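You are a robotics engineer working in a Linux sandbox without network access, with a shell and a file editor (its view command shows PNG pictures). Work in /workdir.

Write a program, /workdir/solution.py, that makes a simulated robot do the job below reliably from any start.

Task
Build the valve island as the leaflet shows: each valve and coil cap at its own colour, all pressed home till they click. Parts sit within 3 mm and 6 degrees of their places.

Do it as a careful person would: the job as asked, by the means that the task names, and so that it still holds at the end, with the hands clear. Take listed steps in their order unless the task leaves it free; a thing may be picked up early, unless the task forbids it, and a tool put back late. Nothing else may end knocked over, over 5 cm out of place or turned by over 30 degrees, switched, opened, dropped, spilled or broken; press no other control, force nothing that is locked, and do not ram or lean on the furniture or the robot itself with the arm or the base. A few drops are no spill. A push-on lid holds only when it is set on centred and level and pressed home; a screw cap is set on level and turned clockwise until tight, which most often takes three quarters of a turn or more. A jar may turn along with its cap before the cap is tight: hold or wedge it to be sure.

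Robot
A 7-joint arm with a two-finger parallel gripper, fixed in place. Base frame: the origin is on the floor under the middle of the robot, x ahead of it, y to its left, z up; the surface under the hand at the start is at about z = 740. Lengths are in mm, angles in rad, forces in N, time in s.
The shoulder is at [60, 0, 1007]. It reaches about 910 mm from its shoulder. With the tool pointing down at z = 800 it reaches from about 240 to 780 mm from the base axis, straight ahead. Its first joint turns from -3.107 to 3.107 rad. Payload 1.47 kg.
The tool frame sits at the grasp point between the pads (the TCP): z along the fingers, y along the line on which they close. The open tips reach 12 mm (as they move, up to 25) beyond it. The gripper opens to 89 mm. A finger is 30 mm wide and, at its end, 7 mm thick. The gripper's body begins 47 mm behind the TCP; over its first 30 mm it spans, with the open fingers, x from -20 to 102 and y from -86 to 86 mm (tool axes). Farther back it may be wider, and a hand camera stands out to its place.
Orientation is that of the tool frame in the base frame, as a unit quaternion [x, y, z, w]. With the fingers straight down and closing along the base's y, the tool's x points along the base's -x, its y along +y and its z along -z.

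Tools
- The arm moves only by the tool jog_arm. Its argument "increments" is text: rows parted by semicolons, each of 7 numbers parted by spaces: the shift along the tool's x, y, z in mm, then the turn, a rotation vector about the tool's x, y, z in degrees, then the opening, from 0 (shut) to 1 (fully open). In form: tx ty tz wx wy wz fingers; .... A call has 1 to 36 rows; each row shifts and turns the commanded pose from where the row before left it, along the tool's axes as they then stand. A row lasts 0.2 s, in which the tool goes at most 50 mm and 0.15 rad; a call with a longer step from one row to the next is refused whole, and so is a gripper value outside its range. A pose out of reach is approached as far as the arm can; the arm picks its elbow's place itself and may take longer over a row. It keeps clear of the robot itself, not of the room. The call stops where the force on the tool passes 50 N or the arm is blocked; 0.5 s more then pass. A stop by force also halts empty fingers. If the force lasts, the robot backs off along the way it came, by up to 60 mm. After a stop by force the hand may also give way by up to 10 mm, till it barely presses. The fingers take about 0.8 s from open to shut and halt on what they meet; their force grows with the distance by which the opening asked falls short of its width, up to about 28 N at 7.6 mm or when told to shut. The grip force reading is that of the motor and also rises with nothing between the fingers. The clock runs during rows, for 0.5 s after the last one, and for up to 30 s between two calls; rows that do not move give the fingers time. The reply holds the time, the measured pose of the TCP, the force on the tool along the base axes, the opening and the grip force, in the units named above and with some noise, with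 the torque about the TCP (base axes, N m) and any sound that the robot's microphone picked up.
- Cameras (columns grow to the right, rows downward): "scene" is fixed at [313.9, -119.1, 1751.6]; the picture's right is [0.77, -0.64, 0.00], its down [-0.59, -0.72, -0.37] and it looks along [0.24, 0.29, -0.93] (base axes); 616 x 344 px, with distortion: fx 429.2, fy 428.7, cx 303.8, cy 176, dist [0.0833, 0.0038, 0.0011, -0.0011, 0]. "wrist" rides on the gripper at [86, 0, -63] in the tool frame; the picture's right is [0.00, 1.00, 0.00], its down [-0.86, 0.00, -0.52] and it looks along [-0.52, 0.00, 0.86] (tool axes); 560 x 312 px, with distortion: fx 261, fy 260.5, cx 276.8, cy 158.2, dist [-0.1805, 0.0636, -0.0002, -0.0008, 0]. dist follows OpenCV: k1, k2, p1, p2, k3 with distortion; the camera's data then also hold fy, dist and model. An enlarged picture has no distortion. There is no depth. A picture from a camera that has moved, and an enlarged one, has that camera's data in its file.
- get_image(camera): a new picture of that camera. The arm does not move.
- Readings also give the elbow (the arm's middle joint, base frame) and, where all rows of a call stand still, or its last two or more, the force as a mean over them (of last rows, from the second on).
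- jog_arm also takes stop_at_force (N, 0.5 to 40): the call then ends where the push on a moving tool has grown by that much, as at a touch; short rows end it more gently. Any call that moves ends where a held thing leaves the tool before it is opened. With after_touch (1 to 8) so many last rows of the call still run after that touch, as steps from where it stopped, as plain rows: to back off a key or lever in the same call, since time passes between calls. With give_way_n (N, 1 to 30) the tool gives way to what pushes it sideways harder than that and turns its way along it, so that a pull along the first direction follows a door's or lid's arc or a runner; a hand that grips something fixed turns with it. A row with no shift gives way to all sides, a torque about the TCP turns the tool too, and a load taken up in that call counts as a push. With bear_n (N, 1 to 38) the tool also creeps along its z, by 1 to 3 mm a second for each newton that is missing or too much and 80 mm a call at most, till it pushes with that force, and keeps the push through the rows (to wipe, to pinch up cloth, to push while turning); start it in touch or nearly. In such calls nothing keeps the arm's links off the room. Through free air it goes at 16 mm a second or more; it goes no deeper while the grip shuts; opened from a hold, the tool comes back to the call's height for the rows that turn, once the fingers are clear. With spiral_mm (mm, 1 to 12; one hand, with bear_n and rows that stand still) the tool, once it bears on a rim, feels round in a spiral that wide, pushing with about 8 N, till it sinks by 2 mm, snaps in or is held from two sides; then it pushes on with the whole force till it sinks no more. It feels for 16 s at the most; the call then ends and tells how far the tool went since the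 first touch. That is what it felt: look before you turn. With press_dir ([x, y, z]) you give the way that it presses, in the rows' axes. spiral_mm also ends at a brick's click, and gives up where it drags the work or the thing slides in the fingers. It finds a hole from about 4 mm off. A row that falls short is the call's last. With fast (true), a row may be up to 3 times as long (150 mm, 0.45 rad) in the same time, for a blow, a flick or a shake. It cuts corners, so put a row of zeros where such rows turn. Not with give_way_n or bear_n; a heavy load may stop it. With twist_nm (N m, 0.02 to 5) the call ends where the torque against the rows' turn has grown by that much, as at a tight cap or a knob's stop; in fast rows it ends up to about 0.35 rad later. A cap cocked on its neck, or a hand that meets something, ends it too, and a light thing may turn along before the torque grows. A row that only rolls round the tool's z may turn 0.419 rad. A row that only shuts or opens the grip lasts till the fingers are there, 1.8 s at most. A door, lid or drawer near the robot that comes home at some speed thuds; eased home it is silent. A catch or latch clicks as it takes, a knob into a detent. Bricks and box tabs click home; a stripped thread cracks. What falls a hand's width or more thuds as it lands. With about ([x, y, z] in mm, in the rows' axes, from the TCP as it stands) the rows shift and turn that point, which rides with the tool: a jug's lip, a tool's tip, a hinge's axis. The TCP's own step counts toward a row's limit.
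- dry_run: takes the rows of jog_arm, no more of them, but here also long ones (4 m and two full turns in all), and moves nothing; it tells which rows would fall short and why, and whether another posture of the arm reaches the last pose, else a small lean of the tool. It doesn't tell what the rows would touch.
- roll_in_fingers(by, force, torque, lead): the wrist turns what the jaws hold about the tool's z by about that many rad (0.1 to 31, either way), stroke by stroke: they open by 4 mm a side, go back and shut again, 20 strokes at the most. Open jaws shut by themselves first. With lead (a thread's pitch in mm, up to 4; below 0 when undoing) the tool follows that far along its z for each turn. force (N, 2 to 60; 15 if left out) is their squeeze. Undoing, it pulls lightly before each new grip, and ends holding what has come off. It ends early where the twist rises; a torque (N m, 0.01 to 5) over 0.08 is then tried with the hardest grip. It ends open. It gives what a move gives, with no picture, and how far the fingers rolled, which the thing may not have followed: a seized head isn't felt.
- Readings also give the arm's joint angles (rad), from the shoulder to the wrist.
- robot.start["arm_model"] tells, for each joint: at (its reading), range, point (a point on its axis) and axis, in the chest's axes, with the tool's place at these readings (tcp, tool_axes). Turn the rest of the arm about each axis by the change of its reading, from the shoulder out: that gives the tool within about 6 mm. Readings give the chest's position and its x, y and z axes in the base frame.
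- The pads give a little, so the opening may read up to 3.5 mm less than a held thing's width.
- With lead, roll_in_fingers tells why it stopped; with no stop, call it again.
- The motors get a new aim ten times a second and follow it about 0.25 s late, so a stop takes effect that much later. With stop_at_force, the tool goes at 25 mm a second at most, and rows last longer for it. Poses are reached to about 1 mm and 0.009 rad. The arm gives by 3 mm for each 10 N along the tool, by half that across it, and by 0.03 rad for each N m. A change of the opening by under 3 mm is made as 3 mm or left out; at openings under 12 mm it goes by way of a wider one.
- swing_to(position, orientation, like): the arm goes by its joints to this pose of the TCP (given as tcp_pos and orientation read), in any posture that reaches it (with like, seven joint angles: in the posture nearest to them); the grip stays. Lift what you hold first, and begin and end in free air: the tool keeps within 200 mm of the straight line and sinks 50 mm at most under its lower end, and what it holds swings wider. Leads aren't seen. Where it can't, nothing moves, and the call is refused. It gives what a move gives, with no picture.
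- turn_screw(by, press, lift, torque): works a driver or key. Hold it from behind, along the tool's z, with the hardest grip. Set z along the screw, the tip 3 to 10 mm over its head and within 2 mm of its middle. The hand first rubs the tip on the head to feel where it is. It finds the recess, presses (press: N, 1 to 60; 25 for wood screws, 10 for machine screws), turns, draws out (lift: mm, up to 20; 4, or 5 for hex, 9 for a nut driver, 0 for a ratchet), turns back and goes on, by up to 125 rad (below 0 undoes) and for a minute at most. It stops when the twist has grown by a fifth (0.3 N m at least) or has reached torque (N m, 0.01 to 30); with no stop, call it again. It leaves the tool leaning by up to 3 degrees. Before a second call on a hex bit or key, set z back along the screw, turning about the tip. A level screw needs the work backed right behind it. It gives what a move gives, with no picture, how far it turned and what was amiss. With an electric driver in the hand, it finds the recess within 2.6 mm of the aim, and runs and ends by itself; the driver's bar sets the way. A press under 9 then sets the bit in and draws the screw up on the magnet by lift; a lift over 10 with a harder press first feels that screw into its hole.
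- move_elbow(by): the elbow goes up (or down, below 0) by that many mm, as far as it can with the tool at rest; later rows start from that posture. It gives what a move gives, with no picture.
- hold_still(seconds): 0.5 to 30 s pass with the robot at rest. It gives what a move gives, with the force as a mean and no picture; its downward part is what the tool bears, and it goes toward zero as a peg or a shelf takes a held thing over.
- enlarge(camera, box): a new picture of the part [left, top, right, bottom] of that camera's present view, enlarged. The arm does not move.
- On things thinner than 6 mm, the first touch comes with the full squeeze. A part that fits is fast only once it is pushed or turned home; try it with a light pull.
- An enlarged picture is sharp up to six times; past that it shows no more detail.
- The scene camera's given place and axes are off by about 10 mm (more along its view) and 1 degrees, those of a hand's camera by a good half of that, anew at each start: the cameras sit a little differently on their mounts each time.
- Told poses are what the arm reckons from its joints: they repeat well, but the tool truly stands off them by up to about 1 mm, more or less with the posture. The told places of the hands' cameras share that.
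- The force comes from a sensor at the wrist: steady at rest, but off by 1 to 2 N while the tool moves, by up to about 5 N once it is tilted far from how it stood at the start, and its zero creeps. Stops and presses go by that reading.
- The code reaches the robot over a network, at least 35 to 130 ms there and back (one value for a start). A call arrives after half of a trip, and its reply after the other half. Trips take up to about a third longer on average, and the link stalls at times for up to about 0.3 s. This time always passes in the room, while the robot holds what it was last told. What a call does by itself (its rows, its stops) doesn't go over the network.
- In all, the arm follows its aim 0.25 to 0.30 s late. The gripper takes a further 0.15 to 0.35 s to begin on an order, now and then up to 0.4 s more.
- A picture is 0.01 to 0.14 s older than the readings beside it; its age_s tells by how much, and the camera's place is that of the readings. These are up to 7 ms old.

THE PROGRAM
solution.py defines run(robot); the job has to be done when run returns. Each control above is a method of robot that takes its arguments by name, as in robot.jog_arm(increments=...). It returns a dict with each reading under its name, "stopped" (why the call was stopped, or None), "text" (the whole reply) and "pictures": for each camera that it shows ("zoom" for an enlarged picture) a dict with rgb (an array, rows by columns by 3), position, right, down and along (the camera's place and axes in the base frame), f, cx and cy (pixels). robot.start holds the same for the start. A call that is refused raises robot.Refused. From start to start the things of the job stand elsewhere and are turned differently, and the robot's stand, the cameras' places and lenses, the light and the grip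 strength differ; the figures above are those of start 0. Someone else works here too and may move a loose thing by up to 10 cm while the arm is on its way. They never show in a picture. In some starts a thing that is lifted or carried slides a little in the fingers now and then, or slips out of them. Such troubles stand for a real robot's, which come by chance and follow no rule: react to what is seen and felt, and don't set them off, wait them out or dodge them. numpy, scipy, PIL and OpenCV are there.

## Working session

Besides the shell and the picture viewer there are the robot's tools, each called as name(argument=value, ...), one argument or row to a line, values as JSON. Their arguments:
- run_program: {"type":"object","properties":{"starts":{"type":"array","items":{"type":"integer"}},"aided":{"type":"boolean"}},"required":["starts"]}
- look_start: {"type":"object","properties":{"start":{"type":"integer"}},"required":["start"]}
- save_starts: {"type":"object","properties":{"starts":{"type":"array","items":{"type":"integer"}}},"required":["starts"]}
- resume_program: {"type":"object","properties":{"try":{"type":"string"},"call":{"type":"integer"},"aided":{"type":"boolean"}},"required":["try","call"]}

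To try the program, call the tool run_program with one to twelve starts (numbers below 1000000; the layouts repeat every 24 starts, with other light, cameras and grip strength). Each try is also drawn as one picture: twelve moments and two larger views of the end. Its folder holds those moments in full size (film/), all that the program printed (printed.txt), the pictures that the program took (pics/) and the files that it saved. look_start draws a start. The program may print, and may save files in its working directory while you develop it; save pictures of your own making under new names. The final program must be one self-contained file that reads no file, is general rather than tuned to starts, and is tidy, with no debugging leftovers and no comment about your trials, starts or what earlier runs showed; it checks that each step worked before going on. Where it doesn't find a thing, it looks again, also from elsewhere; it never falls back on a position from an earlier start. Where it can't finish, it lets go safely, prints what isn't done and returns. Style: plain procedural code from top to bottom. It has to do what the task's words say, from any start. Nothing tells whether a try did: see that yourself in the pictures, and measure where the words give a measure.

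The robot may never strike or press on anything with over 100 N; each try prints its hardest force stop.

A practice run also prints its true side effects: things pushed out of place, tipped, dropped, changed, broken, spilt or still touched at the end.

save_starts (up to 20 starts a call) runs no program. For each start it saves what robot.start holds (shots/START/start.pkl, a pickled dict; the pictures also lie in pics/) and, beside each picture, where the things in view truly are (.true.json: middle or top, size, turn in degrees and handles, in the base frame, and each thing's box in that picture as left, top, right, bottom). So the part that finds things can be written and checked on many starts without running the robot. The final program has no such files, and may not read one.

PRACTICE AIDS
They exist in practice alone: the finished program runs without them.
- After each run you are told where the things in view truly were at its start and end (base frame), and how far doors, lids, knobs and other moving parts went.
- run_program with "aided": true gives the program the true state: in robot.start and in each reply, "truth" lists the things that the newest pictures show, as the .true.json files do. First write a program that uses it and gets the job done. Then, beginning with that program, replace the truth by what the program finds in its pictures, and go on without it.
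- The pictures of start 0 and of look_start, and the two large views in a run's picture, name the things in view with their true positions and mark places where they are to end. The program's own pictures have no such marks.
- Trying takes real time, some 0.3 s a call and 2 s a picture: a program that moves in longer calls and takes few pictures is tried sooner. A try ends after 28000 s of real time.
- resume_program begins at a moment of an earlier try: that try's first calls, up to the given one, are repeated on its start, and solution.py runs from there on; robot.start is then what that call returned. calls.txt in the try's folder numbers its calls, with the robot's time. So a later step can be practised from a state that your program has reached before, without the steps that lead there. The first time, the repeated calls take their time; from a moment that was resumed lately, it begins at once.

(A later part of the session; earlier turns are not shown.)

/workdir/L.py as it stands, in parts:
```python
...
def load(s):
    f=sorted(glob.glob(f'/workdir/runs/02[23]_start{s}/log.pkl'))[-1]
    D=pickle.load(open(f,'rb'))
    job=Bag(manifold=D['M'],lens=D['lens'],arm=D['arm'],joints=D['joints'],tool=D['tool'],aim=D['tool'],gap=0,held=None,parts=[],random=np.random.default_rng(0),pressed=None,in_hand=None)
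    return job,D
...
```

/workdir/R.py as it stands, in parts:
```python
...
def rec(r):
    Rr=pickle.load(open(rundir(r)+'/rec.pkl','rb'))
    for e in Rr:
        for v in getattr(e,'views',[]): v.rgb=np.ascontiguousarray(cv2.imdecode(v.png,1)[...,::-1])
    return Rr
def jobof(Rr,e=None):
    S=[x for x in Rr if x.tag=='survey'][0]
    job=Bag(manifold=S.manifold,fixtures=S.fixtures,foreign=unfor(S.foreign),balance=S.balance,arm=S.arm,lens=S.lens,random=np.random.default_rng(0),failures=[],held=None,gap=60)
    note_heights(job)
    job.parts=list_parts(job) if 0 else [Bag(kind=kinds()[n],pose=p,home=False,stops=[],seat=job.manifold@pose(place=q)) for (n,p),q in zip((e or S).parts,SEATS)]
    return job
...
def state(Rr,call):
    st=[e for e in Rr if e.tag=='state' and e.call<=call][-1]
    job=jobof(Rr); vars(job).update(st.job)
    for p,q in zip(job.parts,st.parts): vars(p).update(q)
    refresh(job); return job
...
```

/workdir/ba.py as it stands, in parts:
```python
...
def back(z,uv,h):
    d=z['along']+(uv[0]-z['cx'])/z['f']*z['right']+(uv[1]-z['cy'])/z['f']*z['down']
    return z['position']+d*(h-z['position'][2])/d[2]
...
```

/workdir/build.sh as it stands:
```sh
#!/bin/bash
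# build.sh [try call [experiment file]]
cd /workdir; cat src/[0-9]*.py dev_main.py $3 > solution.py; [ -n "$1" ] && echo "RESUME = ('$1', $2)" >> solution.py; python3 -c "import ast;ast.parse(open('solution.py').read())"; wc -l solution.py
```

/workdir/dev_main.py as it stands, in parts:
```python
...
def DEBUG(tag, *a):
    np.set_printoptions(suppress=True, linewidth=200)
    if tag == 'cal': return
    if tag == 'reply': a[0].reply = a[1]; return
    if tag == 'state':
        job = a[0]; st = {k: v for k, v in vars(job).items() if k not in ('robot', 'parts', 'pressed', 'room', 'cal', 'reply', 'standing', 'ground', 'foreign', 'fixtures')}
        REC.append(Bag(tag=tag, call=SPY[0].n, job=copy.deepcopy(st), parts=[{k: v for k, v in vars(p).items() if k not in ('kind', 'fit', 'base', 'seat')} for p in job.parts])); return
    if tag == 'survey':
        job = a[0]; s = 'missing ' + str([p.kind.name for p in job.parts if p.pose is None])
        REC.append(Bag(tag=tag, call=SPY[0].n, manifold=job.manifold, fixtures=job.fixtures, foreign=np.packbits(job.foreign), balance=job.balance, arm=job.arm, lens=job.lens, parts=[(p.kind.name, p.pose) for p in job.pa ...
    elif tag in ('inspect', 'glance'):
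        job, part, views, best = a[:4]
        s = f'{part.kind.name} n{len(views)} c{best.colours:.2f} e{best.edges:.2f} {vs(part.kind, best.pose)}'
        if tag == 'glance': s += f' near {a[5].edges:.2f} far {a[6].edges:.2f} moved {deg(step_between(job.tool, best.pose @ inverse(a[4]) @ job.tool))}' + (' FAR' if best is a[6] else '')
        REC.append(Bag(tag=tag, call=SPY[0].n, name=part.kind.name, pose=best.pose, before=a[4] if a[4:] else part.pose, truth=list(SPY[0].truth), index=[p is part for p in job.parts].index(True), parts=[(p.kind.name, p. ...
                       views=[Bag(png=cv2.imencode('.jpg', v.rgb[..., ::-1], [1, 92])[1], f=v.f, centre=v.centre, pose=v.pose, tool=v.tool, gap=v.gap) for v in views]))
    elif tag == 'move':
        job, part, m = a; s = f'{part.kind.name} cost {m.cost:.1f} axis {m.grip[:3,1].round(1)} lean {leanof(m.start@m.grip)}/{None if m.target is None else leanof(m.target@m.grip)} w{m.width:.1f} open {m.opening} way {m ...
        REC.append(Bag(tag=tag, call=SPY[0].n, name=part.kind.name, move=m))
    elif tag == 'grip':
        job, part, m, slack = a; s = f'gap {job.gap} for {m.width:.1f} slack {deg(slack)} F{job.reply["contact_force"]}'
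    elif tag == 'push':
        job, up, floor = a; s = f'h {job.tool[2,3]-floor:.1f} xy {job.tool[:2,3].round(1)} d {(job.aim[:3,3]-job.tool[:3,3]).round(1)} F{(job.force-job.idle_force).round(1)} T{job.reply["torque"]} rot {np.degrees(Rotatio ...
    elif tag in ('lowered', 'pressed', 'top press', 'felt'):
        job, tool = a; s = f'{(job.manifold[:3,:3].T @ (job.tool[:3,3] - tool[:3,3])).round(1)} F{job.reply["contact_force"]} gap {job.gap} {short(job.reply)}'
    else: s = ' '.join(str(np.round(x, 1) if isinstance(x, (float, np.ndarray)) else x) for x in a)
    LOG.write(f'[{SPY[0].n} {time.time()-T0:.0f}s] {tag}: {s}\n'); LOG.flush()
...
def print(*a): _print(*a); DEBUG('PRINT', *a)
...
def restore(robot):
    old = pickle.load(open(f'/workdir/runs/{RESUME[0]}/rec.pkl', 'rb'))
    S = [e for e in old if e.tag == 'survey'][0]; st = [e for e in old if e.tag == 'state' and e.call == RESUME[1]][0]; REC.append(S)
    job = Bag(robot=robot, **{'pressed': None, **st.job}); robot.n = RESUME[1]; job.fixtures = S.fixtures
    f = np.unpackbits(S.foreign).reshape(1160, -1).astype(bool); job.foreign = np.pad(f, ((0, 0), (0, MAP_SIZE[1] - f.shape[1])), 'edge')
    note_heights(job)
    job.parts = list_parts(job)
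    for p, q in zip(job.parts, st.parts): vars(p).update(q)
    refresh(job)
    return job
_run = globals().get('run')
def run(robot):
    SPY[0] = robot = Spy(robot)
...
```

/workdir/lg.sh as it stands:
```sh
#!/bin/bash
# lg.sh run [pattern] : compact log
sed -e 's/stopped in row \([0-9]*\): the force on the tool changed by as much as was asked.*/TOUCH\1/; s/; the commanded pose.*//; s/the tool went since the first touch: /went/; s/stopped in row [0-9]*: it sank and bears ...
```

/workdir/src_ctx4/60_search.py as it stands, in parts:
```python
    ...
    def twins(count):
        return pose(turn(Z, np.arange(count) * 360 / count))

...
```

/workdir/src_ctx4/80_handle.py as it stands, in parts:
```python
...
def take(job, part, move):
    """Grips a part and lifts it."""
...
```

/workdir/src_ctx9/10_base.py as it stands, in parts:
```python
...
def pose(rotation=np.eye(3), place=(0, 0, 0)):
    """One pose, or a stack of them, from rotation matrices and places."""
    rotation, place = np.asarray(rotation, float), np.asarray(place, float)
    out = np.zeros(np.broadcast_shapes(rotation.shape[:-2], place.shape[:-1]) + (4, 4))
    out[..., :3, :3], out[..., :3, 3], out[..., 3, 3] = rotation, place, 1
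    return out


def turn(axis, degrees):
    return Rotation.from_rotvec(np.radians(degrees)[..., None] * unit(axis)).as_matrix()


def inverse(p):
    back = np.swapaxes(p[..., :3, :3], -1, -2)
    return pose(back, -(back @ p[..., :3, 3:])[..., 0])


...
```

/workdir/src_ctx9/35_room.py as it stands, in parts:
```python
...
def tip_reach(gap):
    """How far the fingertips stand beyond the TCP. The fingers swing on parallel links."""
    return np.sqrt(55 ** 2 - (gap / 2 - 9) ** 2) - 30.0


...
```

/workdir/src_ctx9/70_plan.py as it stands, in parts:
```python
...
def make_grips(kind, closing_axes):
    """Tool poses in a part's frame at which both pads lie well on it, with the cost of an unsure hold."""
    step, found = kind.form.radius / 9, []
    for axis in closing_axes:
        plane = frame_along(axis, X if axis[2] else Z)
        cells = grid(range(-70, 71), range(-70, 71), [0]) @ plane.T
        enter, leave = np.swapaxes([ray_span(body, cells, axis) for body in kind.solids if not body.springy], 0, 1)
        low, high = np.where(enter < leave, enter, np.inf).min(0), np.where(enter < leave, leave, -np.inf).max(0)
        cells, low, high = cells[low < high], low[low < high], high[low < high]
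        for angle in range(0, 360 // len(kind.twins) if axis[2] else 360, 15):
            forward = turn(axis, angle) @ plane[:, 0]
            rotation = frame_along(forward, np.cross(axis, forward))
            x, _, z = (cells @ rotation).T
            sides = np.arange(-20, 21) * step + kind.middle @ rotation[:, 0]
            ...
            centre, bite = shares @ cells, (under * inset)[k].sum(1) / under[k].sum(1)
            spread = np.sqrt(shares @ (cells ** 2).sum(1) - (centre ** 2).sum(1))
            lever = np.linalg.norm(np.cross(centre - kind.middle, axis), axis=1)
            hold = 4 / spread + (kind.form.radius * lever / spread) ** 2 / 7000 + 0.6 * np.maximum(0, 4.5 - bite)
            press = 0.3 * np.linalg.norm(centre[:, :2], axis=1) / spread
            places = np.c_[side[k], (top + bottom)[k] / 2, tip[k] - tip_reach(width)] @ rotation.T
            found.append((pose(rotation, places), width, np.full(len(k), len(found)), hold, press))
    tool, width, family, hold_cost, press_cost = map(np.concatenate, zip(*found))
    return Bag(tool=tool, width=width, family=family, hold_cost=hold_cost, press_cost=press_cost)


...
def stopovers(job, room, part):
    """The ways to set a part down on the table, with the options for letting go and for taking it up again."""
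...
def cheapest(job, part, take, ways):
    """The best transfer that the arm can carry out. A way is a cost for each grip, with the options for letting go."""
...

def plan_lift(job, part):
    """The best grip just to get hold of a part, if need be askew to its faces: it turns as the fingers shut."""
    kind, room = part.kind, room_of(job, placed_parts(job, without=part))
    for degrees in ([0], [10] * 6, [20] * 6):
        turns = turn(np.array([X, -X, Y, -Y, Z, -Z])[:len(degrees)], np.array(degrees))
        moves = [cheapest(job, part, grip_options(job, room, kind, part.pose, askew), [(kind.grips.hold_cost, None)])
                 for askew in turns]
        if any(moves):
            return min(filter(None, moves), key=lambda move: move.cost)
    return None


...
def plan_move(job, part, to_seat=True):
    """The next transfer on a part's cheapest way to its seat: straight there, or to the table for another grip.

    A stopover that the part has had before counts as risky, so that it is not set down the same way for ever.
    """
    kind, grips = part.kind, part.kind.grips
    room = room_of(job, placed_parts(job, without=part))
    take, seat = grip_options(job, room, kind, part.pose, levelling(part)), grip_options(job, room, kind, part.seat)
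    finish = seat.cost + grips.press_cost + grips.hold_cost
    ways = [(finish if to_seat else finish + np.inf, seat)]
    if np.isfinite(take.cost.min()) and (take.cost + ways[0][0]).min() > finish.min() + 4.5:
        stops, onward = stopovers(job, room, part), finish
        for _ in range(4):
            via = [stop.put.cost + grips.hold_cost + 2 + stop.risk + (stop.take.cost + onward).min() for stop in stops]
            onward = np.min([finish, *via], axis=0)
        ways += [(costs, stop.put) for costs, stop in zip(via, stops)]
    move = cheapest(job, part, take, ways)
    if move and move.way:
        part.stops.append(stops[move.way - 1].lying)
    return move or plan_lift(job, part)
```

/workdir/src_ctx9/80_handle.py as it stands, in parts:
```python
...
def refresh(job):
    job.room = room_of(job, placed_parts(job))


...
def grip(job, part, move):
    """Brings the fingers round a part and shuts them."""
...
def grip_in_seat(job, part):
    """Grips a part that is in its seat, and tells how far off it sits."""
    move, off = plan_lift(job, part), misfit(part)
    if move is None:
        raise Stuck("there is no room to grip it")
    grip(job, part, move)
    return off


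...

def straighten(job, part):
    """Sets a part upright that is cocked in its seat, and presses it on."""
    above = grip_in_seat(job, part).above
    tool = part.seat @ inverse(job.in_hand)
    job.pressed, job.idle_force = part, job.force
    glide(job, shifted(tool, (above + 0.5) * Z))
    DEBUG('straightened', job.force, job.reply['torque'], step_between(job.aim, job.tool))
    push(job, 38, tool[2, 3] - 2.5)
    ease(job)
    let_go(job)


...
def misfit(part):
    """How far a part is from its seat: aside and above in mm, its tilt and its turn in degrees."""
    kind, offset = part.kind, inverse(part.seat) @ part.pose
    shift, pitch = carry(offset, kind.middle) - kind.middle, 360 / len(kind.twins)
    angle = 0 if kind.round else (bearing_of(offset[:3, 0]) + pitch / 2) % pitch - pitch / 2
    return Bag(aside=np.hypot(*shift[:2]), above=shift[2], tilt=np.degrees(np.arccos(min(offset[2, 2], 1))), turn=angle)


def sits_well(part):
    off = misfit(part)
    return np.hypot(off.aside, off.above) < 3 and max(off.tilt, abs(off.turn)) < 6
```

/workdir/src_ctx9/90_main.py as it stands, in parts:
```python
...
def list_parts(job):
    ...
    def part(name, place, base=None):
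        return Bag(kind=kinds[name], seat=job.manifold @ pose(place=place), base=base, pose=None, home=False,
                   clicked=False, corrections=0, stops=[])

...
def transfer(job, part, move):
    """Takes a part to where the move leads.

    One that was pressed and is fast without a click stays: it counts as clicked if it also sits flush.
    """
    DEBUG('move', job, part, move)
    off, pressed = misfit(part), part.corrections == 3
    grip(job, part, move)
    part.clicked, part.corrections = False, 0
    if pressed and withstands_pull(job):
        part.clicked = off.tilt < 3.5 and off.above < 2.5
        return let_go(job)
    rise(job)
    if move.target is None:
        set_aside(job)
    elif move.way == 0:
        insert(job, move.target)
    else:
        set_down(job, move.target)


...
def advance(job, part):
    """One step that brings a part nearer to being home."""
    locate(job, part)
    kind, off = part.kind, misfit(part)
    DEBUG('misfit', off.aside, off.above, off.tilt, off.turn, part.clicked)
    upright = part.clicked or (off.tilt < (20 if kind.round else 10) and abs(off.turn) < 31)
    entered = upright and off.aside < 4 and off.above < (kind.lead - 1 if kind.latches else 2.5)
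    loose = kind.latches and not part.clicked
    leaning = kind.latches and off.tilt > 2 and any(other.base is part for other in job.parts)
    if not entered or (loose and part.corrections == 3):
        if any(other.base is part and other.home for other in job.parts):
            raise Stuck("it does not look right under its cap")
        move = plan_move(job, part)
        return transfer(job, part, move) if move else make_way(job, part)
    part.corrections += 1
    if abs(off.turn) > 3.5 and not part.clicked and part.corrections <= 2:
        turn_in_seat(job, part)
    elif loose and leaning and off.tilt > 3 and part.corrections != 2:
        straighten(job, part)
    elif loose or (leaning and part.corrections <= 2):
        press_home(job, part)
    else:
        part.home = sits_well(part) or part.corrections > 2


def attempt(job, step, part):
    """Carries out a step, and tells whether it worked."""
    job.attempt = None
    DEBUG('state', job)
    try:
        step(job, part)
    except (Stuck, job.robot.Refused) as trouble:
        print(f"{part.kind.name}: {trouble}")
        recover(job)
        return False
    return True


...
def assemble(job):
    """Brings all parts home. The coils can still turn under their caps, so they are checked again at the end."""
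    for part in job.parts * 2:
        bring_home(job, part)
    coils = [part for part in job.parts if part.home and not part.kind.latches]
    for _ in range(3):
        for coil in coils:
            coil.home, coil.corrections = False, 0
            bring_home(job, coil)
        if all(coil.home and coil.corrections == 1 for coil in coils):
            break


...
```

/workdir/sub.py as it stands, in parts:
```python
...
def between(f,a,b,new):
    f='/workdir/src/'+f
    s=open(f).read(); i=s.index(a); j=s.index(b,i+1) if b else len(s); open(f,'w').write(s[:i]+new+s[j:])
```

View /workdir/v/a.png

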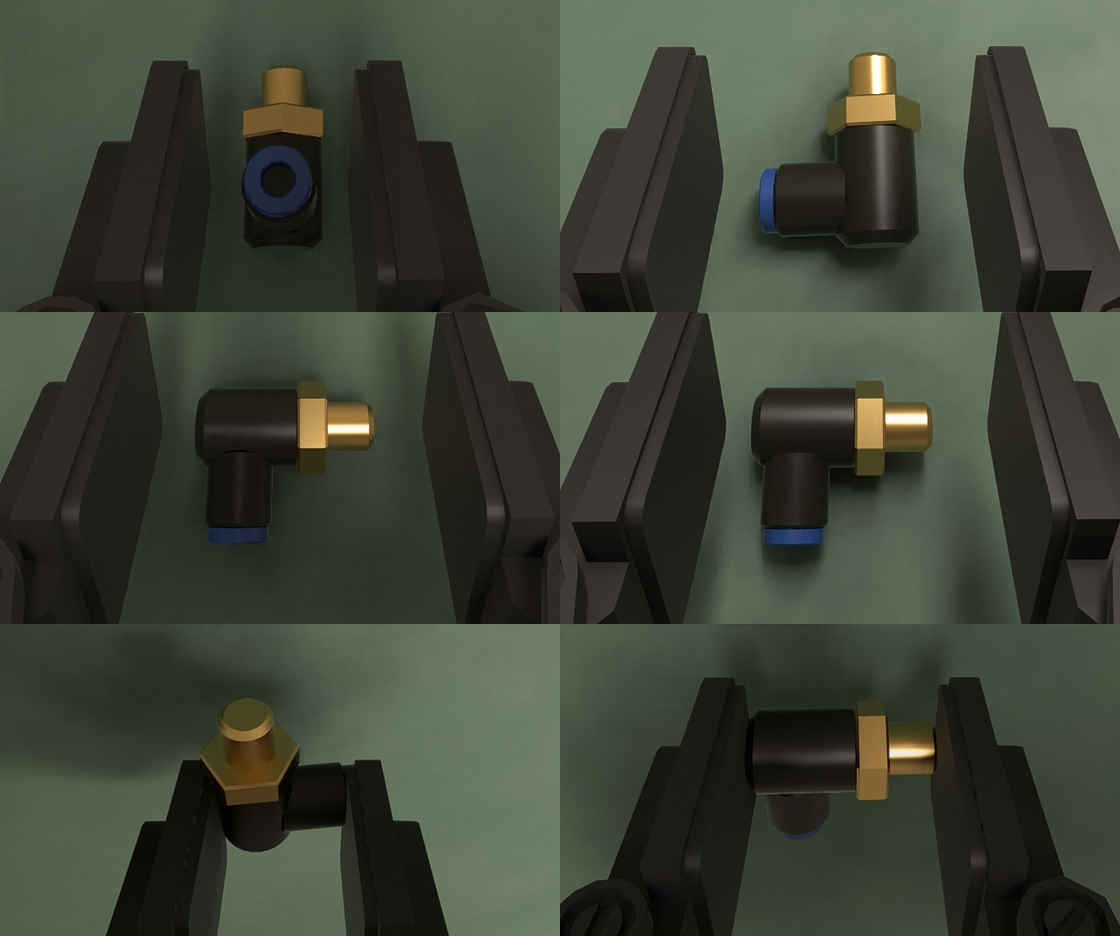

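```bash
cd /workdir; cat sub.py; python3 - <<'E'
import re
def sub(f,a,b):
    s=open(f).read(); assert s.count(a)==1,(f,a,s.count(a)); open(f,'w').write(s.replace(a,b))
sub('src/70_plan.py','''    ways = [(finish if to_seat else finish + np.inf, seat)]
    if np.isfinite(take.cost.min()) and (take.cost + ways[0][0]).min() > finish.min() + 4.5:
        stops, onward = stopovers(job, room, part), finish
        for _ in range(4):
            via = [stop.put.cost + grips.hold_cost + 2 + stop.risk + (stop.take.cost + onward).min() for stop in stops]
            onward = np.min([finish, *via], axis=0)
        ways += [(costs, stop.put) for costs, stop in zip(via, stops)]
    move = cheapest(job, part, take, ways)
    if move and move.way:
        part.stops.append(stops[move.way - 1].lying)
    return move or plan_lift(job, part)
''','''    easy = to_seat & (take.cost + finish < finish.min() + 4.5)
    move = cheapest(job, part, take, [(np.where(easy, finish, np.inf), seat)])
    if move is None and np.isfinite(take.cost.min()):
        finish[np.isin(grips.family, grips.family[easy])] = np.inf
        stops, onward = stopovers(job, room, part), finish
        for _ in range(4):
            via = [stop.put.cost + grips.hold_cost + 2 + stop.risk + (stop.take.cost + onward).min() for stop in stops]
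            onward = np.min([finish, *via], axis=0)
        ways = [(np.where(to_seat, finish, np.inf), seat)] + [(costs, stop.put) for costs, stop in zip(via, stops)]
        move = cheapest(job, part, take, ways)
        if move and move.way:
            part.stops.append(stops[move.way - 1].lying)
    return move or plan_lift(job, part, grips.hold_cost)
''')
sub('src/70_plan.py','def plan_lift(job, part):','def plan_lift(job, part, costs):')
sub('src/70_plan.py','[(kind.grips.hold_cost, None)]','[(costs, None)]')
sub('src/70_plan.py','''    return Bag(tool=tool, width=width, family=family, hold_cost=hold_cost, press_cost=press_cost)
''','''    widest = width > width[np.abs(tool[:, 2, 1]) < 0.1].max() - 0.1
    spin_cost = kind.spins * (8 * ~widest + 0.1 * np.abs(inverse(tool)[:, 0, 3]))
    return Bag(tool=tool, width=width, family=family, hold_cost=hold_cost, press_cost=press_cost, spin_cost=spin_cost)
''')
sub('src/70_plan.py','''    """Tool poses in a part's frame at which both pads lie well on it, with the cost of an unsure hold."""
''','''    """Tool poses in a part's frame at which both pads lie well on it, with the cost of an unsure hold.

    An upright part that can spin lines itself up with the pads only where it is gripped at its widest.
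    """
''')
sub('src/80_handle.py','''    move, off = plan_lift(job, part), misfit(part)
''','''    move, off = plan_lift(job, part, part.kind.grips.hold_cost + part.kind.grips.spin_cost), misfit(part)
''')
sub('src/80_handle.py','''    """Sets a part upright that is cocked in its seat, and presses it on."""''','''    """Sets a part right that is cocked or turned in its seat, and presses it on while the fingers hold it so."""''')
sub('src/90_main.py','''    if abs(off.turn) > 3.5 and not part.clicked and part.corrections <= 2:
''','''    if loose and kind.spins and part.corrections == 1:
        straighten(job, part)
    elif abs(off.turn) > 3.5 and not part.clicked and part.corrections <= 2:
''')
E
cat > t82.py <<'E'
from R import *
np.set_printoptions(suppress=True, linewidth=200, precision=1)
def lean(T): return round(float(np.degrees(np.arccos(-T[2,2].clip(-1,1)))))
Rr=pickle.load(open('runs/045_start246/rec.pkl','rb'))
job=state(Rr,1216); part=job.parts[14]
part.pose=[e for e in Rr if e.tag=='inspect' and e.call==1222][0].pose; refresh(job)
m=plan_move(job,part); print(m and (m.cost,m.way,m.target is None))
for f in sorted(glob.glob('runs/0[34][925]_start*/rec.pkl')):
    Rr=pickle.load(open(f,'rb')); job=jobof(Rr); out=[]
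    for p in job.parts: p.pose=p.seat
    job.parts[13].pose=job.parts[14].pose=None
    for p in job.parts[12:]:
      for a in (3,-20):
        p.pose=p.seat@pose(turn(Z,a),(0,0,0.8)); refresh(job)
        m=plan_lift(job,p,p.kind.grips.hold_cost+p.kind.grips.spin_cost)
        out.append(f'w{m.width:.1f} l{lean(m.start@m.grip)} s{inverse(m.grip)[0,3]:.0f} t{(m.grip[2,3]+m.grip[2,2]*tip_reach(m.width)):.1f} c{m.cost:.1f}')
    print(f[5:17],' | '.join(out),flush=True)
E
python3 t82.py
```

```text
def sub(f,a,b):
    f='/workdir/src/'+f
    s=open(f).read(); assert s.count(a)==1,(f,s.count(a),a); open(f,'w').write(s.replace(a,b))
def between(f,a,b,new):
    f='/workdir/src/'+f
    s=open(f).read(); i=s.index(a); j=s.index(b,i+1) if b else len(s); open(f,'w').write(s[:i]+new+s[j:])
(np.float64(11.143223527228612), np.int64(33), False)
039_start121 w17.3 l0 s0 t1.2 c6.2 | w17.3 l0 s2 t1.2 c6.4 | w17.3 l0 s6 t1.2 c6.8 | w17.3 l0 s10 t1.2 c7.6 | w28.3 l0 s0 t12.3 c9.0 | w17.0 l15 s1 t6.4 c9.0
039_start122 w17.3 l0 s0 t1.2 c6.2 | w17.3 l0 s2 t1.2 c6.4 | w17.3 l0 s6 t1.2 c6.8 | w17.3 l0 s10 t1.2 c7.6 | w28.8 l15 s1 t7.3 c1.3 | w28.8 l15 s1 t7.3 c1.3
039_start127 w17.3 l0 s0 t1.2 c6.2 | w17.3 l0 s2 t1.2 c6.4 | w17.3 l0 s6 t1.2 c6.8 | w17.3 l0 s10 t1.2 c7.6 | w28.8 l15 s1 t7.3 c1.3 | w28.8 l15 s1 t7.3 c1.3
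039_start128 w17.3 l0 s0 t1.2 c6.2 | w17.3 l0 s2 t1.2 c6.4 | w17.3 l0 s6 t1.2 c6.8 | w17.3 l0 s10 t1.2 c7.6 | w28.8 l15 s1 t7.3 c1.3 | w17.0 l15 s1 t6.4 c9.0
039_start129 w17.3 l0 s0 t1.2 c6.2 | w17.3 l0 s2 t1.2 c6.4 | w17.3 l0 s6 t1.2 c6.8 | w17.3 l0 s10 t1.2 c7.6 | w28.8 l15 s1 t7.3 c1.3 | w28.8 l15 s1 t7.3 c1.3
039_start130 w17.3 l0 s0 t1.2 c6.2 | w17.3 l0 s2 t1.2 c6.4 | w17.3 l0 s6 t1.2 c6.8 | w17.3 l0 s10 t1.2 c7.6 | w28.3 l0 s0 t12.3 c9.0 | w17.0 l15 s1 t6.4 c9.0
039_start131 w17.3 l0 s0 t1.2 c6.2 | w17.3 l0 s2 t1.2 c6.4 | w17.3 l0 s6 t1.2 c6.8 | w17.3 l0 s10 t1.2 c7.6 | w28.8 l15 s1 t7.3 c1.3 | w28.8 l15 s1 t7.3 c1.3
039_start132 w17.3 l0 s0 t1.2 c6.2 | w17.3 l0 s2 t1.2 c6.4 | w17.3 l0 s6 t1.2 c6.8 | w17.3 l0 s10 t1.2 c7.6 | w28.3 l0 s0 t12.3 c9.0 | w17.0 l15 s1 t6.4 c9.0
042_start211 w17.3 l0 s0 t1.2 c6.2 | w17.3 l0 s2 t1.2 c6.4 | w17.3 l0 s6 t1.2 c6.8 | w17.3 l0 s10 t1.2 c7.6 | w28.3 l0 s0 t12.3 c9.0 | w17.0 l15 s1 t6.4 c9.0
042_start212 w17.3 l0 s0 t1.2 c6.2 | w17.3 l0 s2 t1.2 c6.4 | w17.3 l0 s6 t1.2 c6.8 | w17.3 l0 s10 t1.2 c7.6 | w28.8 l15 s1 t7.3 c1.3 | w28.8 l15 s1 t7.3 c1.3
042_start213 w17.3 l0 s0 t1.2 c6.2 | w17.3 l0 s2 t1.2 c6.4 | w17.3 l0 s6 t1.2 c6.8 | w17.3 l0 s10 t1.2 c7.6 | w28.3 l0 s0 t12.3 c9.0 | w17.0 l15 s1 t6.4 c9.0
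042_start214 w17.3 l0 s0 t1.2 c6.2 | w17.3 l0 s2 t1.2 c6.4 | w17.3 l0 s6 t1.2 c6.8 | w17.3 l0 s10 t1.2 c7.6 | w28.8 l15 s1 t7.3 c1.3 | w28.8 l15 s1 t7.3 c1.3
042_start215 w17.3 l0 s0 t1.2 c6.2 | w17.3 l0 s2 t1.2 c6.4 | w17.3 l0 s6 t1.2 c6.8 | w17.3 l0 s10 t1.2 c7.6 | w28.3 l0 s0 t12.3 c9.0 | w17.0 l15 s1 t6.4 c9.0
042_start231 w17.3 l0 s0 t1.2 c6.2 | w17.3 l0 s2 t1.2 c6.4 | w17.3 l0 s6 t1.2 c6.8 | w17.3 l0 s10 t1.2 c7.6 | w28.8 l15 s1 t7.3 c1.3 | w28.8 l15 s1 t7.3 c1.3
045_start246 w17.3 l0 s0 t1.2 c6.2 | w17.3 l0 s2 t1.2 c6.4 | w17.3 l0 s6 t1.2 c6.8 | w17.3 l0 s10 t1.2 c7.6 | w28.8 l15 s1 t7.3 c1.3 | w28.8 l15 s1 t7.3 c1.3
045_start247 w17.3 l0 s0 t1.2 c6.2 | w17.3 l0 s2 t1.2 c6.4 | w17.3 l0 s6 t1.2 c6.8 | w17.3 l0 s10 t1.2 c7.6 | w28.8 l15 s1 t7.3 c1.3 | w28.8 l15 s1 t7.3 c1.3
```

```bash
cd /workdir; python3 - <<'E'
from sub import *
sub('70_plan.py','''    widest = width > width[np.abs(tool[:, 2, 1]) < 0.1].max() - 0.1
    spin_cost = kind.spins * (8 * ~widest + 0.1 * np.abs(inverse(tool)[:, 0, 3]))
''','''    depth = width * (np.abs(tool[:, :3, 1] @ kind.twins[:, :3, 1].T).max(1) > 0.999)
    spin_cost = kind.spins * (12 * (depth < depth.max() - 1) + 0.1 * np.abs(inverse(tool)[:, 0, 3]))
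''')
sub('70_plan.py','only where it is gripped at its widest.','only in a grip from its front to its back.')
sub('80_handle.py','''    off, pressed = misfit(part), part.corrections == 3
    grip(job, part, move)''' if 0 else 'def straighten(job, part):','def straighten(job, part):')
sub('90_main.py','clicked=False, corrections=0, stops=[]','clicked=False, corrections=[], stops=[]')
sub('90_main.py','misfit(part), part.corrections == 3','misfit(part), len(part.corrections) == 3')
sub('90_main.py','part.clicked, part.corrections = False, 0','part.clicked, part.corrections = False, []')
sub('90_main.py','(loose and part.corrections == 3)','(loose and len(part.corrections) == 3)')
between('90_main.py','    part.corrections += 1\n','\n\ndef attempt','''    early = len(part.corrections) < 2
    if abs(off.turn) > (8 if kind.spins else 3.5) and not part.clicked and early:
        correct = turn_in_seat
    elif loose and (kind.spins or (leaning and off.tilt > 3)) and straighten not in part.corrections[-1:]:
        correct = straighten
    elif loose or (leaning and early):
        correct = press_home
    else:
        correct, part.home = None, sits_well(part) or not early
    part.corrections.append(correct)
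    if correct:
        correct(job, part)
''')
sub('90_main.py','coil.home, coil.corrections = False, 0','coil.home, coil.corrections = False, []')
sub('90_main.py','coil.home and coil.corrections == 1 for','coil.home and not any(coil.corrections) for')
E
grep -n "corrections" src/*.py; python3 t82.py | cut -c1-200 | head -8; ./build.sh 045_start247 677
```

```text
src/90_main.py:11:                   clicked=False, corrections=[], stops=[])
src/90_main.py:26:    off, pressed = misfit(part), len(part.corrections) == 3
src/90_main.py:28:    part.clicked, part.corrections = False, []
src/90_main.py:102:    if not entered or (loose and len(part.corrections) == 3):
src/90_main.py:107:    early = len(part.corrections) < 2
src/90_main.py:110:    elif loose and (kind.spins or (leaning and off.tilt > 3)) and straighten not in part.corrections[-1:]:
src/90_main.py:116:    part.corrections.append(correct)
src/90_main.py:162:            coil.home, coil.corrections = False, []
src/90_main.py:164:        if all(coil.home and not any(coil.corrections) for coil in coils):
(np.float64(11.143223527228612), np.int64(33), False)
039_start121 w17.3 l0 s0 t1.2 c6.2 | w17.3 l0 s2 t1.2 c6.4 | w17.3 l0 s6 t1.2 c6.8 | w17.3 l0 s10 t1.2 c7.6 | w28.3 l0 s0 t12.3 c1.0 | w28.3 l0 s0 t12.3 c1.0
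039_start122 w17.3 l0 s0 t1.2 c6.2 | w17.3 l0 s2 t1.2 c6.4 | w17.3 l0 s6 t1.2 c6.8 | w17.3 l0 s10 t1.2 c7.6 | w28.3 l0 s0 t12.3 c1.0 | w28.3 l0 s0 t12.3 c1.0
039_start127 w17.3 l0 s0 t1.2 c6.2 | w17.3 l0 s2 t1.2 c6.4 | w17.3 l0 s6 t1.2 c6.8 | w17.3 l0 s10 t1.2 c7.6 | w28.3 l0 s0 t12.3 c1.0 | w28.3 l0 s0 t12.3 c1.0
039_start128 w17.3 l0 s0 t1.2 c6.2 | w17.3 l0 s2 t1.2 c6.4 | w17.3 l0 s6 t1.2 c6.8 | w17.3 l0 s10 t1.2 c7.6 | w28.3 l0 s0 t12.3 c1.0 | w28.3 l0 s0 t12.3 c1.0
039_start129 w17.3 l0 s0 t1.2 c6.2 | w17.3 l0 s2 t1.2 c6.4 | w17.3 l0 s6 t1.2 c6.8 | w17.3 l0 s10 t1.2 c7.6 | w28.3 l0 s0 t12.3 c1.0 | w28.3 l0 s0 t12.3 c1.0
039_start130 w17.3 l0 s0 t1.2 c6.2 | w17.3 l0 s2 t1.2 c6.4 | w17.3 l0 s6 t1.2 c6.8 | w17.3 l0 s10 t1.2 c7.6 | w28.3 l0 s0 t12.3 c1.0 | w28.3 l0 s0 t12.3 c1.0
039_start131 w17.3 l0 s0 t1.2 c6.2 | w17.3 l0 s2 t1.2 c6.4 | w17.3 l0 s6 t1.2 c6.8 | w17.3 l0 s10 t1.2 c7.6 | w28.3 l0 s0 t12.3 c1.1 | w28.3 l0 s0 t12.3 c1.0
2069 solution.py
```

resume_program(
  try="045_start247",
  call=677,
  aided=true,
)

```text
start 247: the program ran to its end; ended at 1080 s after 6 calls; force stops 0; side effects: none; picture: runs/048_start247/film.png
truly, at the start (base frame, mm): solenoid coil middle [716.0, 126.0, 753.0], turned 64.0 degrees; solenoid coil middle [619.0, -68.0, 762.0], turned 10.0 degrees; solenoid coil middle [699.0, 24.0, 757.0], turned -106.0 degrees; solenoid coil middle [771.0, -135.0, 753.0], turned 111.0 degrees; green valve middle [418.0, 442.0, 752.0], turned 170.0 degrees; green coil cap middle [550.0, -41.0, 756.0], turned -80.0 degrees; blue valve middle [450.0, 343.0, 753.0], turned -118.0 degrees; blue coil cap middle [576.0, -90.0, 756.0], turned -124.0 degrees; red valve middle [593.0, 518.0, 756.0], turned 90.0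 degrees; red coil cap middle [567.0, -139.0, 756.0], turned -80.0 degrees; yellow valve middle [637.0, 359.0, 761.0], turned -109.0 degrees; yellow coil cap middle [522.0, 207.0, 749.0], turned -59.0 degrees; bronze silencer middle [418.0, 264.0, 747.0], turned -7.0 degrees; bronze silencer middle [406.0, 130.0, 747.0], turned -174.0 degrees; inlet elbow middle [659.0, 518.0, 758.0], turned -175.0 degrees; valve board middle [587.0, 423.0, 750.0], turned -90.0 degrees
truly, at the end (base frame, mm): solenoid coil middle [587.0, 159.0, 813.0], turned -90.0 degrees; solenoid coil middle [587.0, 115.0, 813.0], turned -90.0 degrees; solenoid coil middle [587.0, 204.0, 813.0], turned -89.0 degrees; solenoid coil middle [586.0, 246.0, 813.0], turned -90.0 degrees; green valve middle [577.0, 247.0, 799.0], turned -90.0 degrees; green coil cap middle [587.0, 247.0, 834.0], turned -93.0 degrees; blue valve middle [577.0, 203.0, 799.0], turned -90.0 degrees; blue coil cap middle [587.0, 203.0, 834.0], turned -134.0 degrees; red valve middle [577.0, 159.0, 799.0], turned -90.0 degrees; red coil cap middle [587.0, 159.0, 834.0], turned -124.0 degrees; yellow valve middle [577.0, 115.0, 799.0], turned -90.0 degrees; yellow coil cap middle [587.0, 115.0, 834.0], turned -32.0 degrees; bronze silencer middle [418.0, 264.0, 747.0], turned -7.0 degrees; bronze silencer middle [406.0, 130.0, 747.0], turned -174.0 degrees; inlet elbow middle [659.0, 518.0, 758.0], turned -175.0 degrees; coil board middle [590.0, -85.0, 750.0], turned -80.0 degrees
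Traceback (most recent call last):
  File "solution.py", line 2064, in run
    job = restore(robot); globals().get('experiment', assemble)(job)
                          ~~~~~~~~~~~~~~~~~~~~~~~~~~~~~~~~~~~~~^^^^^
  File "solution.py", line 1954, in assemble
    bring_home(job, part)
    ~~~~~~~~~~^^^^^^^^^^^
  File "solution.py", line 1935, in bring_home
    troubles += not attempt(job, advance, part)
                    ~~~~~~~^^^^^^^^^^^^^^^^^^^^
  File "solution.py", line 1922, in attempt
    step(job, part)
    ~~~~^^^^^^^^^^^
  File "solution.py", line 1903, in advance
    early = len(part.corrections) < 2
            ~~~^^^^^^^^^^^^^^^^^^
TypeError: object of type 'int' has no len()
```

```bash
cd /workdir; python3 - <<'E'
s=open('dev_main.py').read()
s=s.replace("    for p, q in zip(job.parts, st.parts): vars(p).update(q)\n","    for p, q in zip(job.parts, st.parts):\n        vars(p).update(q)\n        if isinstance(p.corrections, int): p.corrections = [None] * p.corrections\n        p.corrections = [c and globals()[c] for c in p.corrections]\n")
s=s.replace("parts=[{k: v for k, v in vars(p).items() if k not in","parts=[{k: [c and c.__name__ for c in v] if k == 'corrections' else v for k, v in vars(p).items() if k not in")
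open('dev_main.py','w').write(s)
E
./build.sh 045_start247 677
```

```text
2072 solution.py
```

resume_program(
  try="045_start247",
  call=677,
  aided=true,
)

```text
start 247: the program ran to its end; ended at 1599 s after 328 calls; force stops 0; side effects: none; picture: runs/049_start247/film.png
truly, at the start (base frame, mm): solenoid coil middle [716.0, 126.0, 753.0], turned 64.0 degrees; solenoid coil middle [619.0, -68.0, 762.0], turned 10.0 degrees; solenoid coil middle [699.0, 24.0, 757.0], turned -106.0 degrees; solenoid coil middle [771.0, -135.0, 753.0], turned 111.0 degrees; green valve middle [418.0, 442.0, 752.0], turned 170.0 degrees; green coil cap middle [550.0, -41.0, 756.0], turned -80.0 degrees; blue valve middle [450.0, 343.0, 753.0], turned -118.0 degrees; blue coil cap middle [576.0, -90.0, 756.0], turned -124.0 degrees; red valve middle [593.0, 518.0, 756.0], turned 90.0 degrees; red coil cap middle [567.0, -139.0, 756.0], turned -80.0 degrees; yellow valve middle [637.0, 359.0, 761.0], turned -109.0 degrees; yellow coil cap middle [522.0, 207.0, 749.0], turned -59.0 degrees; bronze silencer middle [418.0, 264.0, 747.0], turned -7.0 degrees; bronze silencer middle [406.0, 130.0, 747.0], turned -174.0 degrees; inlet elbow middle [659.0, 518.0, 758.0], turned -175.0 degrees; valve board middle [587.0, 423.0, 750.0], turned -90.0 degrees
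truly, at the end (base frame, mm): solenoid coil middle [587.0, 159.0, 813.0], turned -90.0 degrees; solenoid coil middle [587.0, 118.0, 814.0], turned -90.0 degrees; solenoid coil middle [587.0, 204.0, 813.0], turned -89.0 degrees; solenoid coil middle [586.0, 246.0, 813.0], turned -90.0 degrees; green valve middle [577.0, 247.0, 799.0], turned -90.0 degrees; green coil cap middle [587.0, 247.0, 834.0], turned -93.0 degrees; blue valve middle [577.0, 203.0, 799.0], turned -90.0 degrees; blue coil cap middle [587.0, 203.0, 834.0], turned -134.0 degrees; red valve middle [577.0, 159.0, 799.0], turned -90.0 degrees; red coil cap middle [587.0, 159.0, 834.0], turned -124.0 degrees; yellow valve middle [577.0, 117.0, 800.0], turned -90.0 degrees; yellow coil cap middle [587.0, 119.0, 834.0], turned -26.0 degrees; bronze silencer middle [560.0, 73.0, 780.0], turned 150.0 degrees; bronze silencer middle [594.0, 73.0, 780.0], turned 150.0 degrees; inlet elbow middle [572.0, 293.0, 781.0], turned -90.0 degrees; valve island leaflet middle [872.0, 267.0, 873.0], turned -89.0 degrees
```

```bash
cd /workdir; ./lg.sh 049_start247 | grep -v "glance\|set down" | cut -c1-150
```

```text
[683] inspect: yellow cap n3 c0.99 e0.70 err[0.3 0.3 0.6] tilt 1/0 yaw -38/-32
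[683] misfit: 0.4 0.3 1.0 0 True
[690] inspect: silencer n3 c0.96 e0.58 err[0.3 0.7 0.8] tilt 94/94 yaw -1/-174
[690] misfit: 199.3 -41.5 93.7 -24.2 False
[690] move: silencer cost 5.7 axis [ 1. -0. -0.] lean 49/45 w13.4 open 22.0 way 0 at [ 59. -170. -24.]
[698] grip: gap 12.4 for 13.4 slack [-0.1 0. 0.7 -0. -0. 0. ] F[-0.6, -1.0, 0.7]
[705] lowered: [0.7 0.1 0.9] F[-0.4, 0.6, 1.3] gap 12.4 TOUCH7
[706] push: h 3.2 xy [605.2 52.7] d [-0.6 0.7 -2.7] F[0.6 0. 5.4] T[-0.07, -0.02, -0.02] rot [ 0.1 -0.2 -0. ]
[706] pressed: [ 0.8 -0.1 0.7] F[0.1, 0.9, 5.7] gap 12.4 
[715] inspect: silencer n3 c0.97 e0.65 err[-0.7 0.3 1.2] tilt 1/0 yaw -91/-150
[715] misfit: 0.7 0.8 0.5 -0.6 False
[724] grip: gap 14.8 for 17.3 slack [ 0.3 0. -0.5 -0. 0. -0. ] F[-0.2, 0.2, 0.6]
[725] straightened: [-2. -1.1 1. ] [0.18, -0.34, 0.22] [-0.4 -0.1 -0.2 0. 0. -0. ]
[726] push: h 3.6 xy [594.1 73.3] d [-1. -0.2 -3.3] F[-3.3 -1.2 4.2] T[0.17, -0.16, 0.16] rot [-0.1 0.2 -0.1]
[727] push: h 3.5 xy [594.2 73.2] d [-2.5 -0.4 -6.7] F[-3.5 -1.2 9.2] T[0.17, -0.06, 0.14] rot [-0. 0.1 -0.1]
[728] push: h 3.5 xy [594.3 73.2] d [ -4. -0.7 -10.2] F[-2.3 0. 14.4] T[0.08, 0.14, -0.01] rot [ 0. -0.1 -0.1]
[729] push: h 3.3 xy [594.4 73.2] d [ -5.4 -0.8 -13.5] F[-1.2 -0.4 17.9] T[0.16, 0.15, -0.03] rot [ 0.2 -0.3 -0.1]
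[730] push: h 3.2 xy [594.5 73.2] d [ -6.5 -1. -16.9] F[-4.5 -1.4 23.4] T[0.26, 0.05, 0.09] rot [-0.1 -0.3 -0. ]
[731] push: h 3.0 xy [594.5 73.2] d [ -8.1 -1.3 -20.2] F[-2.3 -1.2 28.2] T[0.32, 0.13, 0.02] rot [ 0.2 -0.4 -0.1]
[732] [-4.1, -0.1, 32.0] heard: snap
[732] push: h 1.5 xy [594.6 73.2] d [ -9.4 -1.6 -22.2] F[-3.9 -0.3 31.4] T[0.68, 0.2, 0.08] rot [ 0.7 -0. 0. ]
[742] inspect: silencer n3 c0.96 e0.64 err[-0. 0.5 0.8] tilt 1/0 yaw -90/150
[742] misfit: 0.3 -0.6 0.6 -0.5 True
[748] inspect: silencer n3 c0.95 e0.56 err[-0.8 -1.1 0.8] tilt 94/94 yaw 165/-7
[748] misfit: 232.1 -41.6 94.5 23.1 False
[748] move: silencer cost 5.8 axis [1. 0. 0.] lean 49/45 w13.4 open 22.0 way 0 at [ -91. -159. -24.]
[756] grip: gap 12.4 for 13.4 slack [ 0.7 -0. 0.4 0. 0.2 -0. ] F[-0.5, 1.2, 1.2]
[764] lowered: [-0.3 0. 9.4] F[-0.4, 1.0, 1.2] gap 12.4 TOUCH4
[765] push: h 8.7 xy [547.4 52.3] d [-0.1 0.5 -0.3] F[ 0.1 0.1 -0.1] T[-0.23, 0.06, -0.09] rot [0.1 0.1 0. ]
[766] push: h 5.7 xy [547. 52.9] d [-0.5 -0.1 -0.8] F[2.3 0.1 0.5] T[-0.24, -0.01, -0.15] rot [ 0.1 -0.1 0. ]
[767] push: h 4.5 xy [547.1 52.5] d [-1.1 0.2 -2.9] F[1.2 0.6 5.4] T[-0.17, 0.01, -0.12] rot [ 0.2 -0.6 -0. ]
[767] pressed: [ 0.4 -1.1 2. ] F[0.7, 1.5, 6.6] gap 12.4 
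[776] inspect: silencer n3 c0.97 e0.65 err[-0.6 0.6 1.4] tilt 1/0 yaw -152/148
[776] misfit: 0.6 1.0 1.1 -1.6 False
[785] grip: gap 14.8 for 17.3 slack [-0.1 -0. 0.1 -0. 0.1 -0. ] F[-0.4, 0.4, 0.7]
[786] straightened: [0. 0.4 1. ] [-0.11, -0.02, -0.01] [-0.3 -0.4 0.3 -0. 0. 0. ]
[787] push: h 3.5 xy [552.4 69.1] d [-0.5 -0.2 -3. ] F[-1.5 0.4 5.5] T[-0.06, 0.0, 0.01] rot [ 0. -0.1 -0. ]
[788] push: h 3.4 xy [552.7 69.2] d [-1.9 -0.3 -6.4] F[-2.9 -0.6 11.2] T[-0.07, 0.01, 0.01] rot [0.1 0.3 0. ]
[789] push: h 2.9 xy [552.8 69. ] d [-3.3 -0.4 -9.4] F[-4.6 -1. 16.3] T[-0.03, -0.04, 0.01] rot [ 0.2 -0.4 -0.1]
[790] push: h 2.3 xy [552.8 69.3] d [ -4.9 -0.9 -12.3] F[-2.8 0.1 19.2] T[0.02, -0.07, 0.02] rot [ 0. -0.5 -0. ]
[791] push: h 1.5 xy [553. 69.4] d [ -6.5 -1.1 -15. ] F[-1.6 -0.3 23.5] T[0.02, -0.08, 0.0] rot [-0.2 -0.2 -0. ]
[792] push: h 1.5 xy [553. 69.3] d [ -7.6 -1.2 -18.5] F[-3.3 0. 27.7] T[-0.06, -0.06, -0.03] rot [-0.1 -0.3 -0. ]
[793] push: h 1.5 xy [552.9 69.3] d [ -8.9 -1.3 -22. ] F[-2.9 -0.8 33.8] T[-0.03, 0.06, 0.02] rot [ 0. -0.5 -0. ]
[794] push: h 1.5 xy [553. 69.3] d [-10.3 -1.5 -25.5] F[-4.4 0.2 39.3] T[-0.14, 0.03, -0.06] rot [-0.1 -0.3 -0. ]
[803] inspect: silencer n3 c0.98 e0.67 err[0.1 0.6 1.6] tilt 0/0 yaw -90/150
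[803] misfit: 0.4 1.3 0.1 -0.1 False
[808] push: h 4.2 xy [560.2 73.4] d [-1. 0. -3.5] F[0. 0.1 4.8] T[-0.09, 0.0, 0.0] rot [ 0.1 -0.2 -0. ]
[809] push: h 4.1 xy [560.6 73.4] d [-2.3 -0.1 -6.9] F[-2.5 -0.2 11.8] T[-0.12, 0.11, -0.01] rot [ 0.1 -0.2 -0. ]
[810] push: h 4.0 xy [560.4 73.3] d [ -3.4 -0.1 -10.3] F[-1. 0.1 15. ] T[-0.1, 0.04, 0.0] rot [ 0.1 -0.2 -0. ]
[811] push: h 3.9 xy [560.9 73.6] d [ -4.9 -0.5 -13.7] F[-3.9 -0.6 22.2] T[-0.12, 0.15, 0.0] rot [-0.3 -0.1 -0. ]
[812] push: h 3.8 xy [560.4 73.1] d [ -5.9 -0.2 -17.1] F[-1.8 -0.5 25.6] T[-0.11, 0.1, 0.0] rot [ 0.4 -0.5 -0. ]
[813] [-5.6, -0.5, 32.1] heard: snap
[813] push: h 2.9 xy [560.4 73.4] d [ -7. -0.7 -19.7] F[-5.4 -0.9 31.4] T[-0.1, 0.15, 0.0] rot [0. 0. 0.]
[814] top press: [ 0.1 0.1 -2.3] F[-0.6, 0.5, 1.9] gap 0.0 
[822] inspect: silencer n3 c0.97 e0.62 err[-0.1 0.5 0.9] tilt 1/0 yaw -35/150
[822] misfit: 0.4 -0.5 0.9 -4.7 True
[832] inspect: elbow n3 c0.90 e0.59 err[-0.1 -1. 0.7] tilt 179/180 yaw -175/-175
[832] misfit: 244.2 -37.3 179.1 -84.6 False
[832] move: elbow cost 8.3 axis [-1. -0. 0.] lean 45/19 w17.0 open 26.0 way 12 at [-342. 82. -4.]
[841] grip: gap 18.8 for 17.0 slack [ 0.4 0. -0.8 0. 0.1 0. ] F[-0.5, 1.3, 1.1]
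[857] inspect: elbow n3 c0.88 e0.53 err[0.3 0.4 1.7] tilt 90/91 yaw -2/-2
[857] misfit: 206.8 -39.8 90.3 87.6 False
[857] move: elbow cost 3.4 axis [-1. -0. 0.] lean 60/30 w16.1 open 24.0 way 0 at [ 23. -170. -23.]
[866] grip: gap 16.1 for 16.1 slack [ 0.8 0. -0.1 -0. -0.2 0. ] F[-0.4, -1.2, 0.8]
[875] lowered: [ 0.4 -0.5 8.9] F[-0.2, 0.3, 0.8] gap 16.1 TOUCH4
[876] push: h 11.3 xy [554.3 292.9] d [-0.2 -0.2 -3.4] F[-2.9 -1.1 5.2] T[-0.14, 0.05, -0.08] rot [ 0. -0.1 -0.1]
[878] felt: [-0.4 0.4 0.2] F[0.2, 4.7, 5.2] gap 16.1 went[1.3, -0.2, -0.3]
[878] pressed: [-0.4 0.4 0.2] F[0.2, 4.7, 5.2] gap 16.1 went[1.3, -0.2, -0.3]
[887] inspect: elbow n3 c0.89 e0.56 err[-0.4 0.2 -0.1] tilt 1/0 yaw -91/-90
[887] misfit: 1.4 0.0 0.7 -1.0 False
[895] grip: gap 26.8 for 28.3 slack [-0.3 0. -0.8 0. 0.1 0. ] F[-1.6, 0.9, 0.7]
[896] straightened: [0.3 0.5 0.4] [-0.12, -0.06, 0.01] [ 0.2 0.6 -0.6 -0. -0. 0. ]
[897] push: h 1.4 xy [571.2 293.2] d [-0.9 -0.8 -1.9] F[ 2.6 -0.1 2. ] T[-0.07, -0.08, 0.01] rot [ 0.2 -0.1 0. ]
[898] push: h 1.4 xy [571.1 293.3] d [-1.2 -1.3 -5.4] F[ 1.3 -0.4 6.8] T[-0.06, -0.05, 0.01] rot [ 0.1 -0.2 0.1]
[899] push: h 1.3 xy [571.2 293.5] d [-1.8 -2. -8.8] F[ 0.6 -1.6 11.2] T[-0.11, -0.01, 0.01] rot [ 0.1 -0.4 0. ]
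[900] push: h 1.3 xy [571.5 293.5] d [ -2.8 -2.6 -12.3] F[-0.1 -1.2 16.1] T[-0.07, -0.06, 0.0] rot [ 0.1 -0.2 0. ]
[901] push: h 1.2 xy [571.7 293.4] d [ -3.8 -3.1 -15.7] F[-1.4 -1.5 20.3] T[-0.07, -0.04, 0.0] rot [ 0.2 -0.2 0.1]
[902] push: h 1.0 xy [571.7 293.6] d [ -4.8 -3.9 -19. ] F[-2. -2. 25.5] T[-0.13, 0.0, -0.01] rot [-0.1 -0.1 0.2]
[903] [-3.3, -0.7, 29.8] heard: snap
[903] push: h -0.4 xy [571.1 292.9] d [ -5.3 -4. -21.1] F[-1.7 -1.6 29.1] T[-0.05, 0.22, 0.02] rot [ 0. -0.2 0.2]
[913] inspect: elbow n3 c0.90 e0.55 err[-1.6 -0.1 -0.1] tilt 1/0 yaw -91/-90
[913] misfit: 0.4 -0.9 0.5 -0.9 True
[921] inspect: coil n3 c0.87 e0.62 err[0. 0.5 0.5] tilt 1/0 yaw -90/-90
[921] misfit: 1.1 0.2 0.5 -0.4 False
[929] inspect: coil n3 c0.85 e0.62 err[-0.9 -0.6 0.2] tilt 1/0 yaw -90/-89
[929] misfit: 0.8 -0.1 0.6 0.3 False
[936] inspect: coil n3 c0.88 e0.58 err[-0.3 0.5 0.8] tilt 1/0 yaw -90/-90
[936] misfit: 0.4 0.4 1.2 -0.4 False
[942] inspect: coil n3 c0.81 e0.61 err[-0.1 -0.3 0.2] tilt 3/4 yaw -98/-97
[942] misfit: 3.5 0.9 3.4 -7.7 False
[951] grip: gap 28.1 for 28.1 slack [ 0.1 0. -0.4 0. 0.2 0. ] F[-0.5, 0.1, 0.6]
[952] turned: 0 [0.1 0.2 0.3] [-0.01, 0.02, 0.0]
[960] inspect: coil n3 c0.80 e0.65 err[-0.2 0.6 -0. ] tilt 4/3 yaw -92/-90
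[960] misfit: 3.3 0.7 3.6 -2.0 False
[966] inspect: coil n3 c0.82 e0.61 err[ 0. 0.4 -0.2] tilt 2/3 yaw -90/-90
[966] misfit: 3.1 0.5 2.3 -0.4 False
[974] inspect: coil n3 c0.83 e0.63 err[0.5 0.2 0.4] tilt 2/0 yaw -91/-90
[974] misfit: 1.1 0.1 1.7 -0.7 False
[981] inspect: coil n3 c0.86 e0.68 err[-0.4 -0.7 0.4] tilt 0/0 yaw -90/-89
[981] misfit: 0.3 0.0 0.3 0.1 False
[987] inspect: coil n3 c0.84 e0.59 err[0. 0.4 0.3] tilt 0/0 yaw -91/-90
[987] misfit: 0.2 -0.0 0.5 -1.4 False
[993] inspect: coil n3 c0.81 e0.62 err[-0. 0.8 0.1] tilt 3/3 yaw -91/-90
[993] misfit: 3.5 0.7 3.5 -0.9 False
[999] inspect: coil n3 c0.82 e0.58 err[-0. 0.5 0. ] tilt 3/3 yaw -91/-90
[999] misfit: 3.3 0.7 2.6 -1.3 False
[1005] inspect: coil n3 c0.82 e0.59 err[-0.2 0.4 0.2] tilt 4/3 yaw -91/-90
[1005] misfit: 3.2 0.8 3.8 -0.8 False
```

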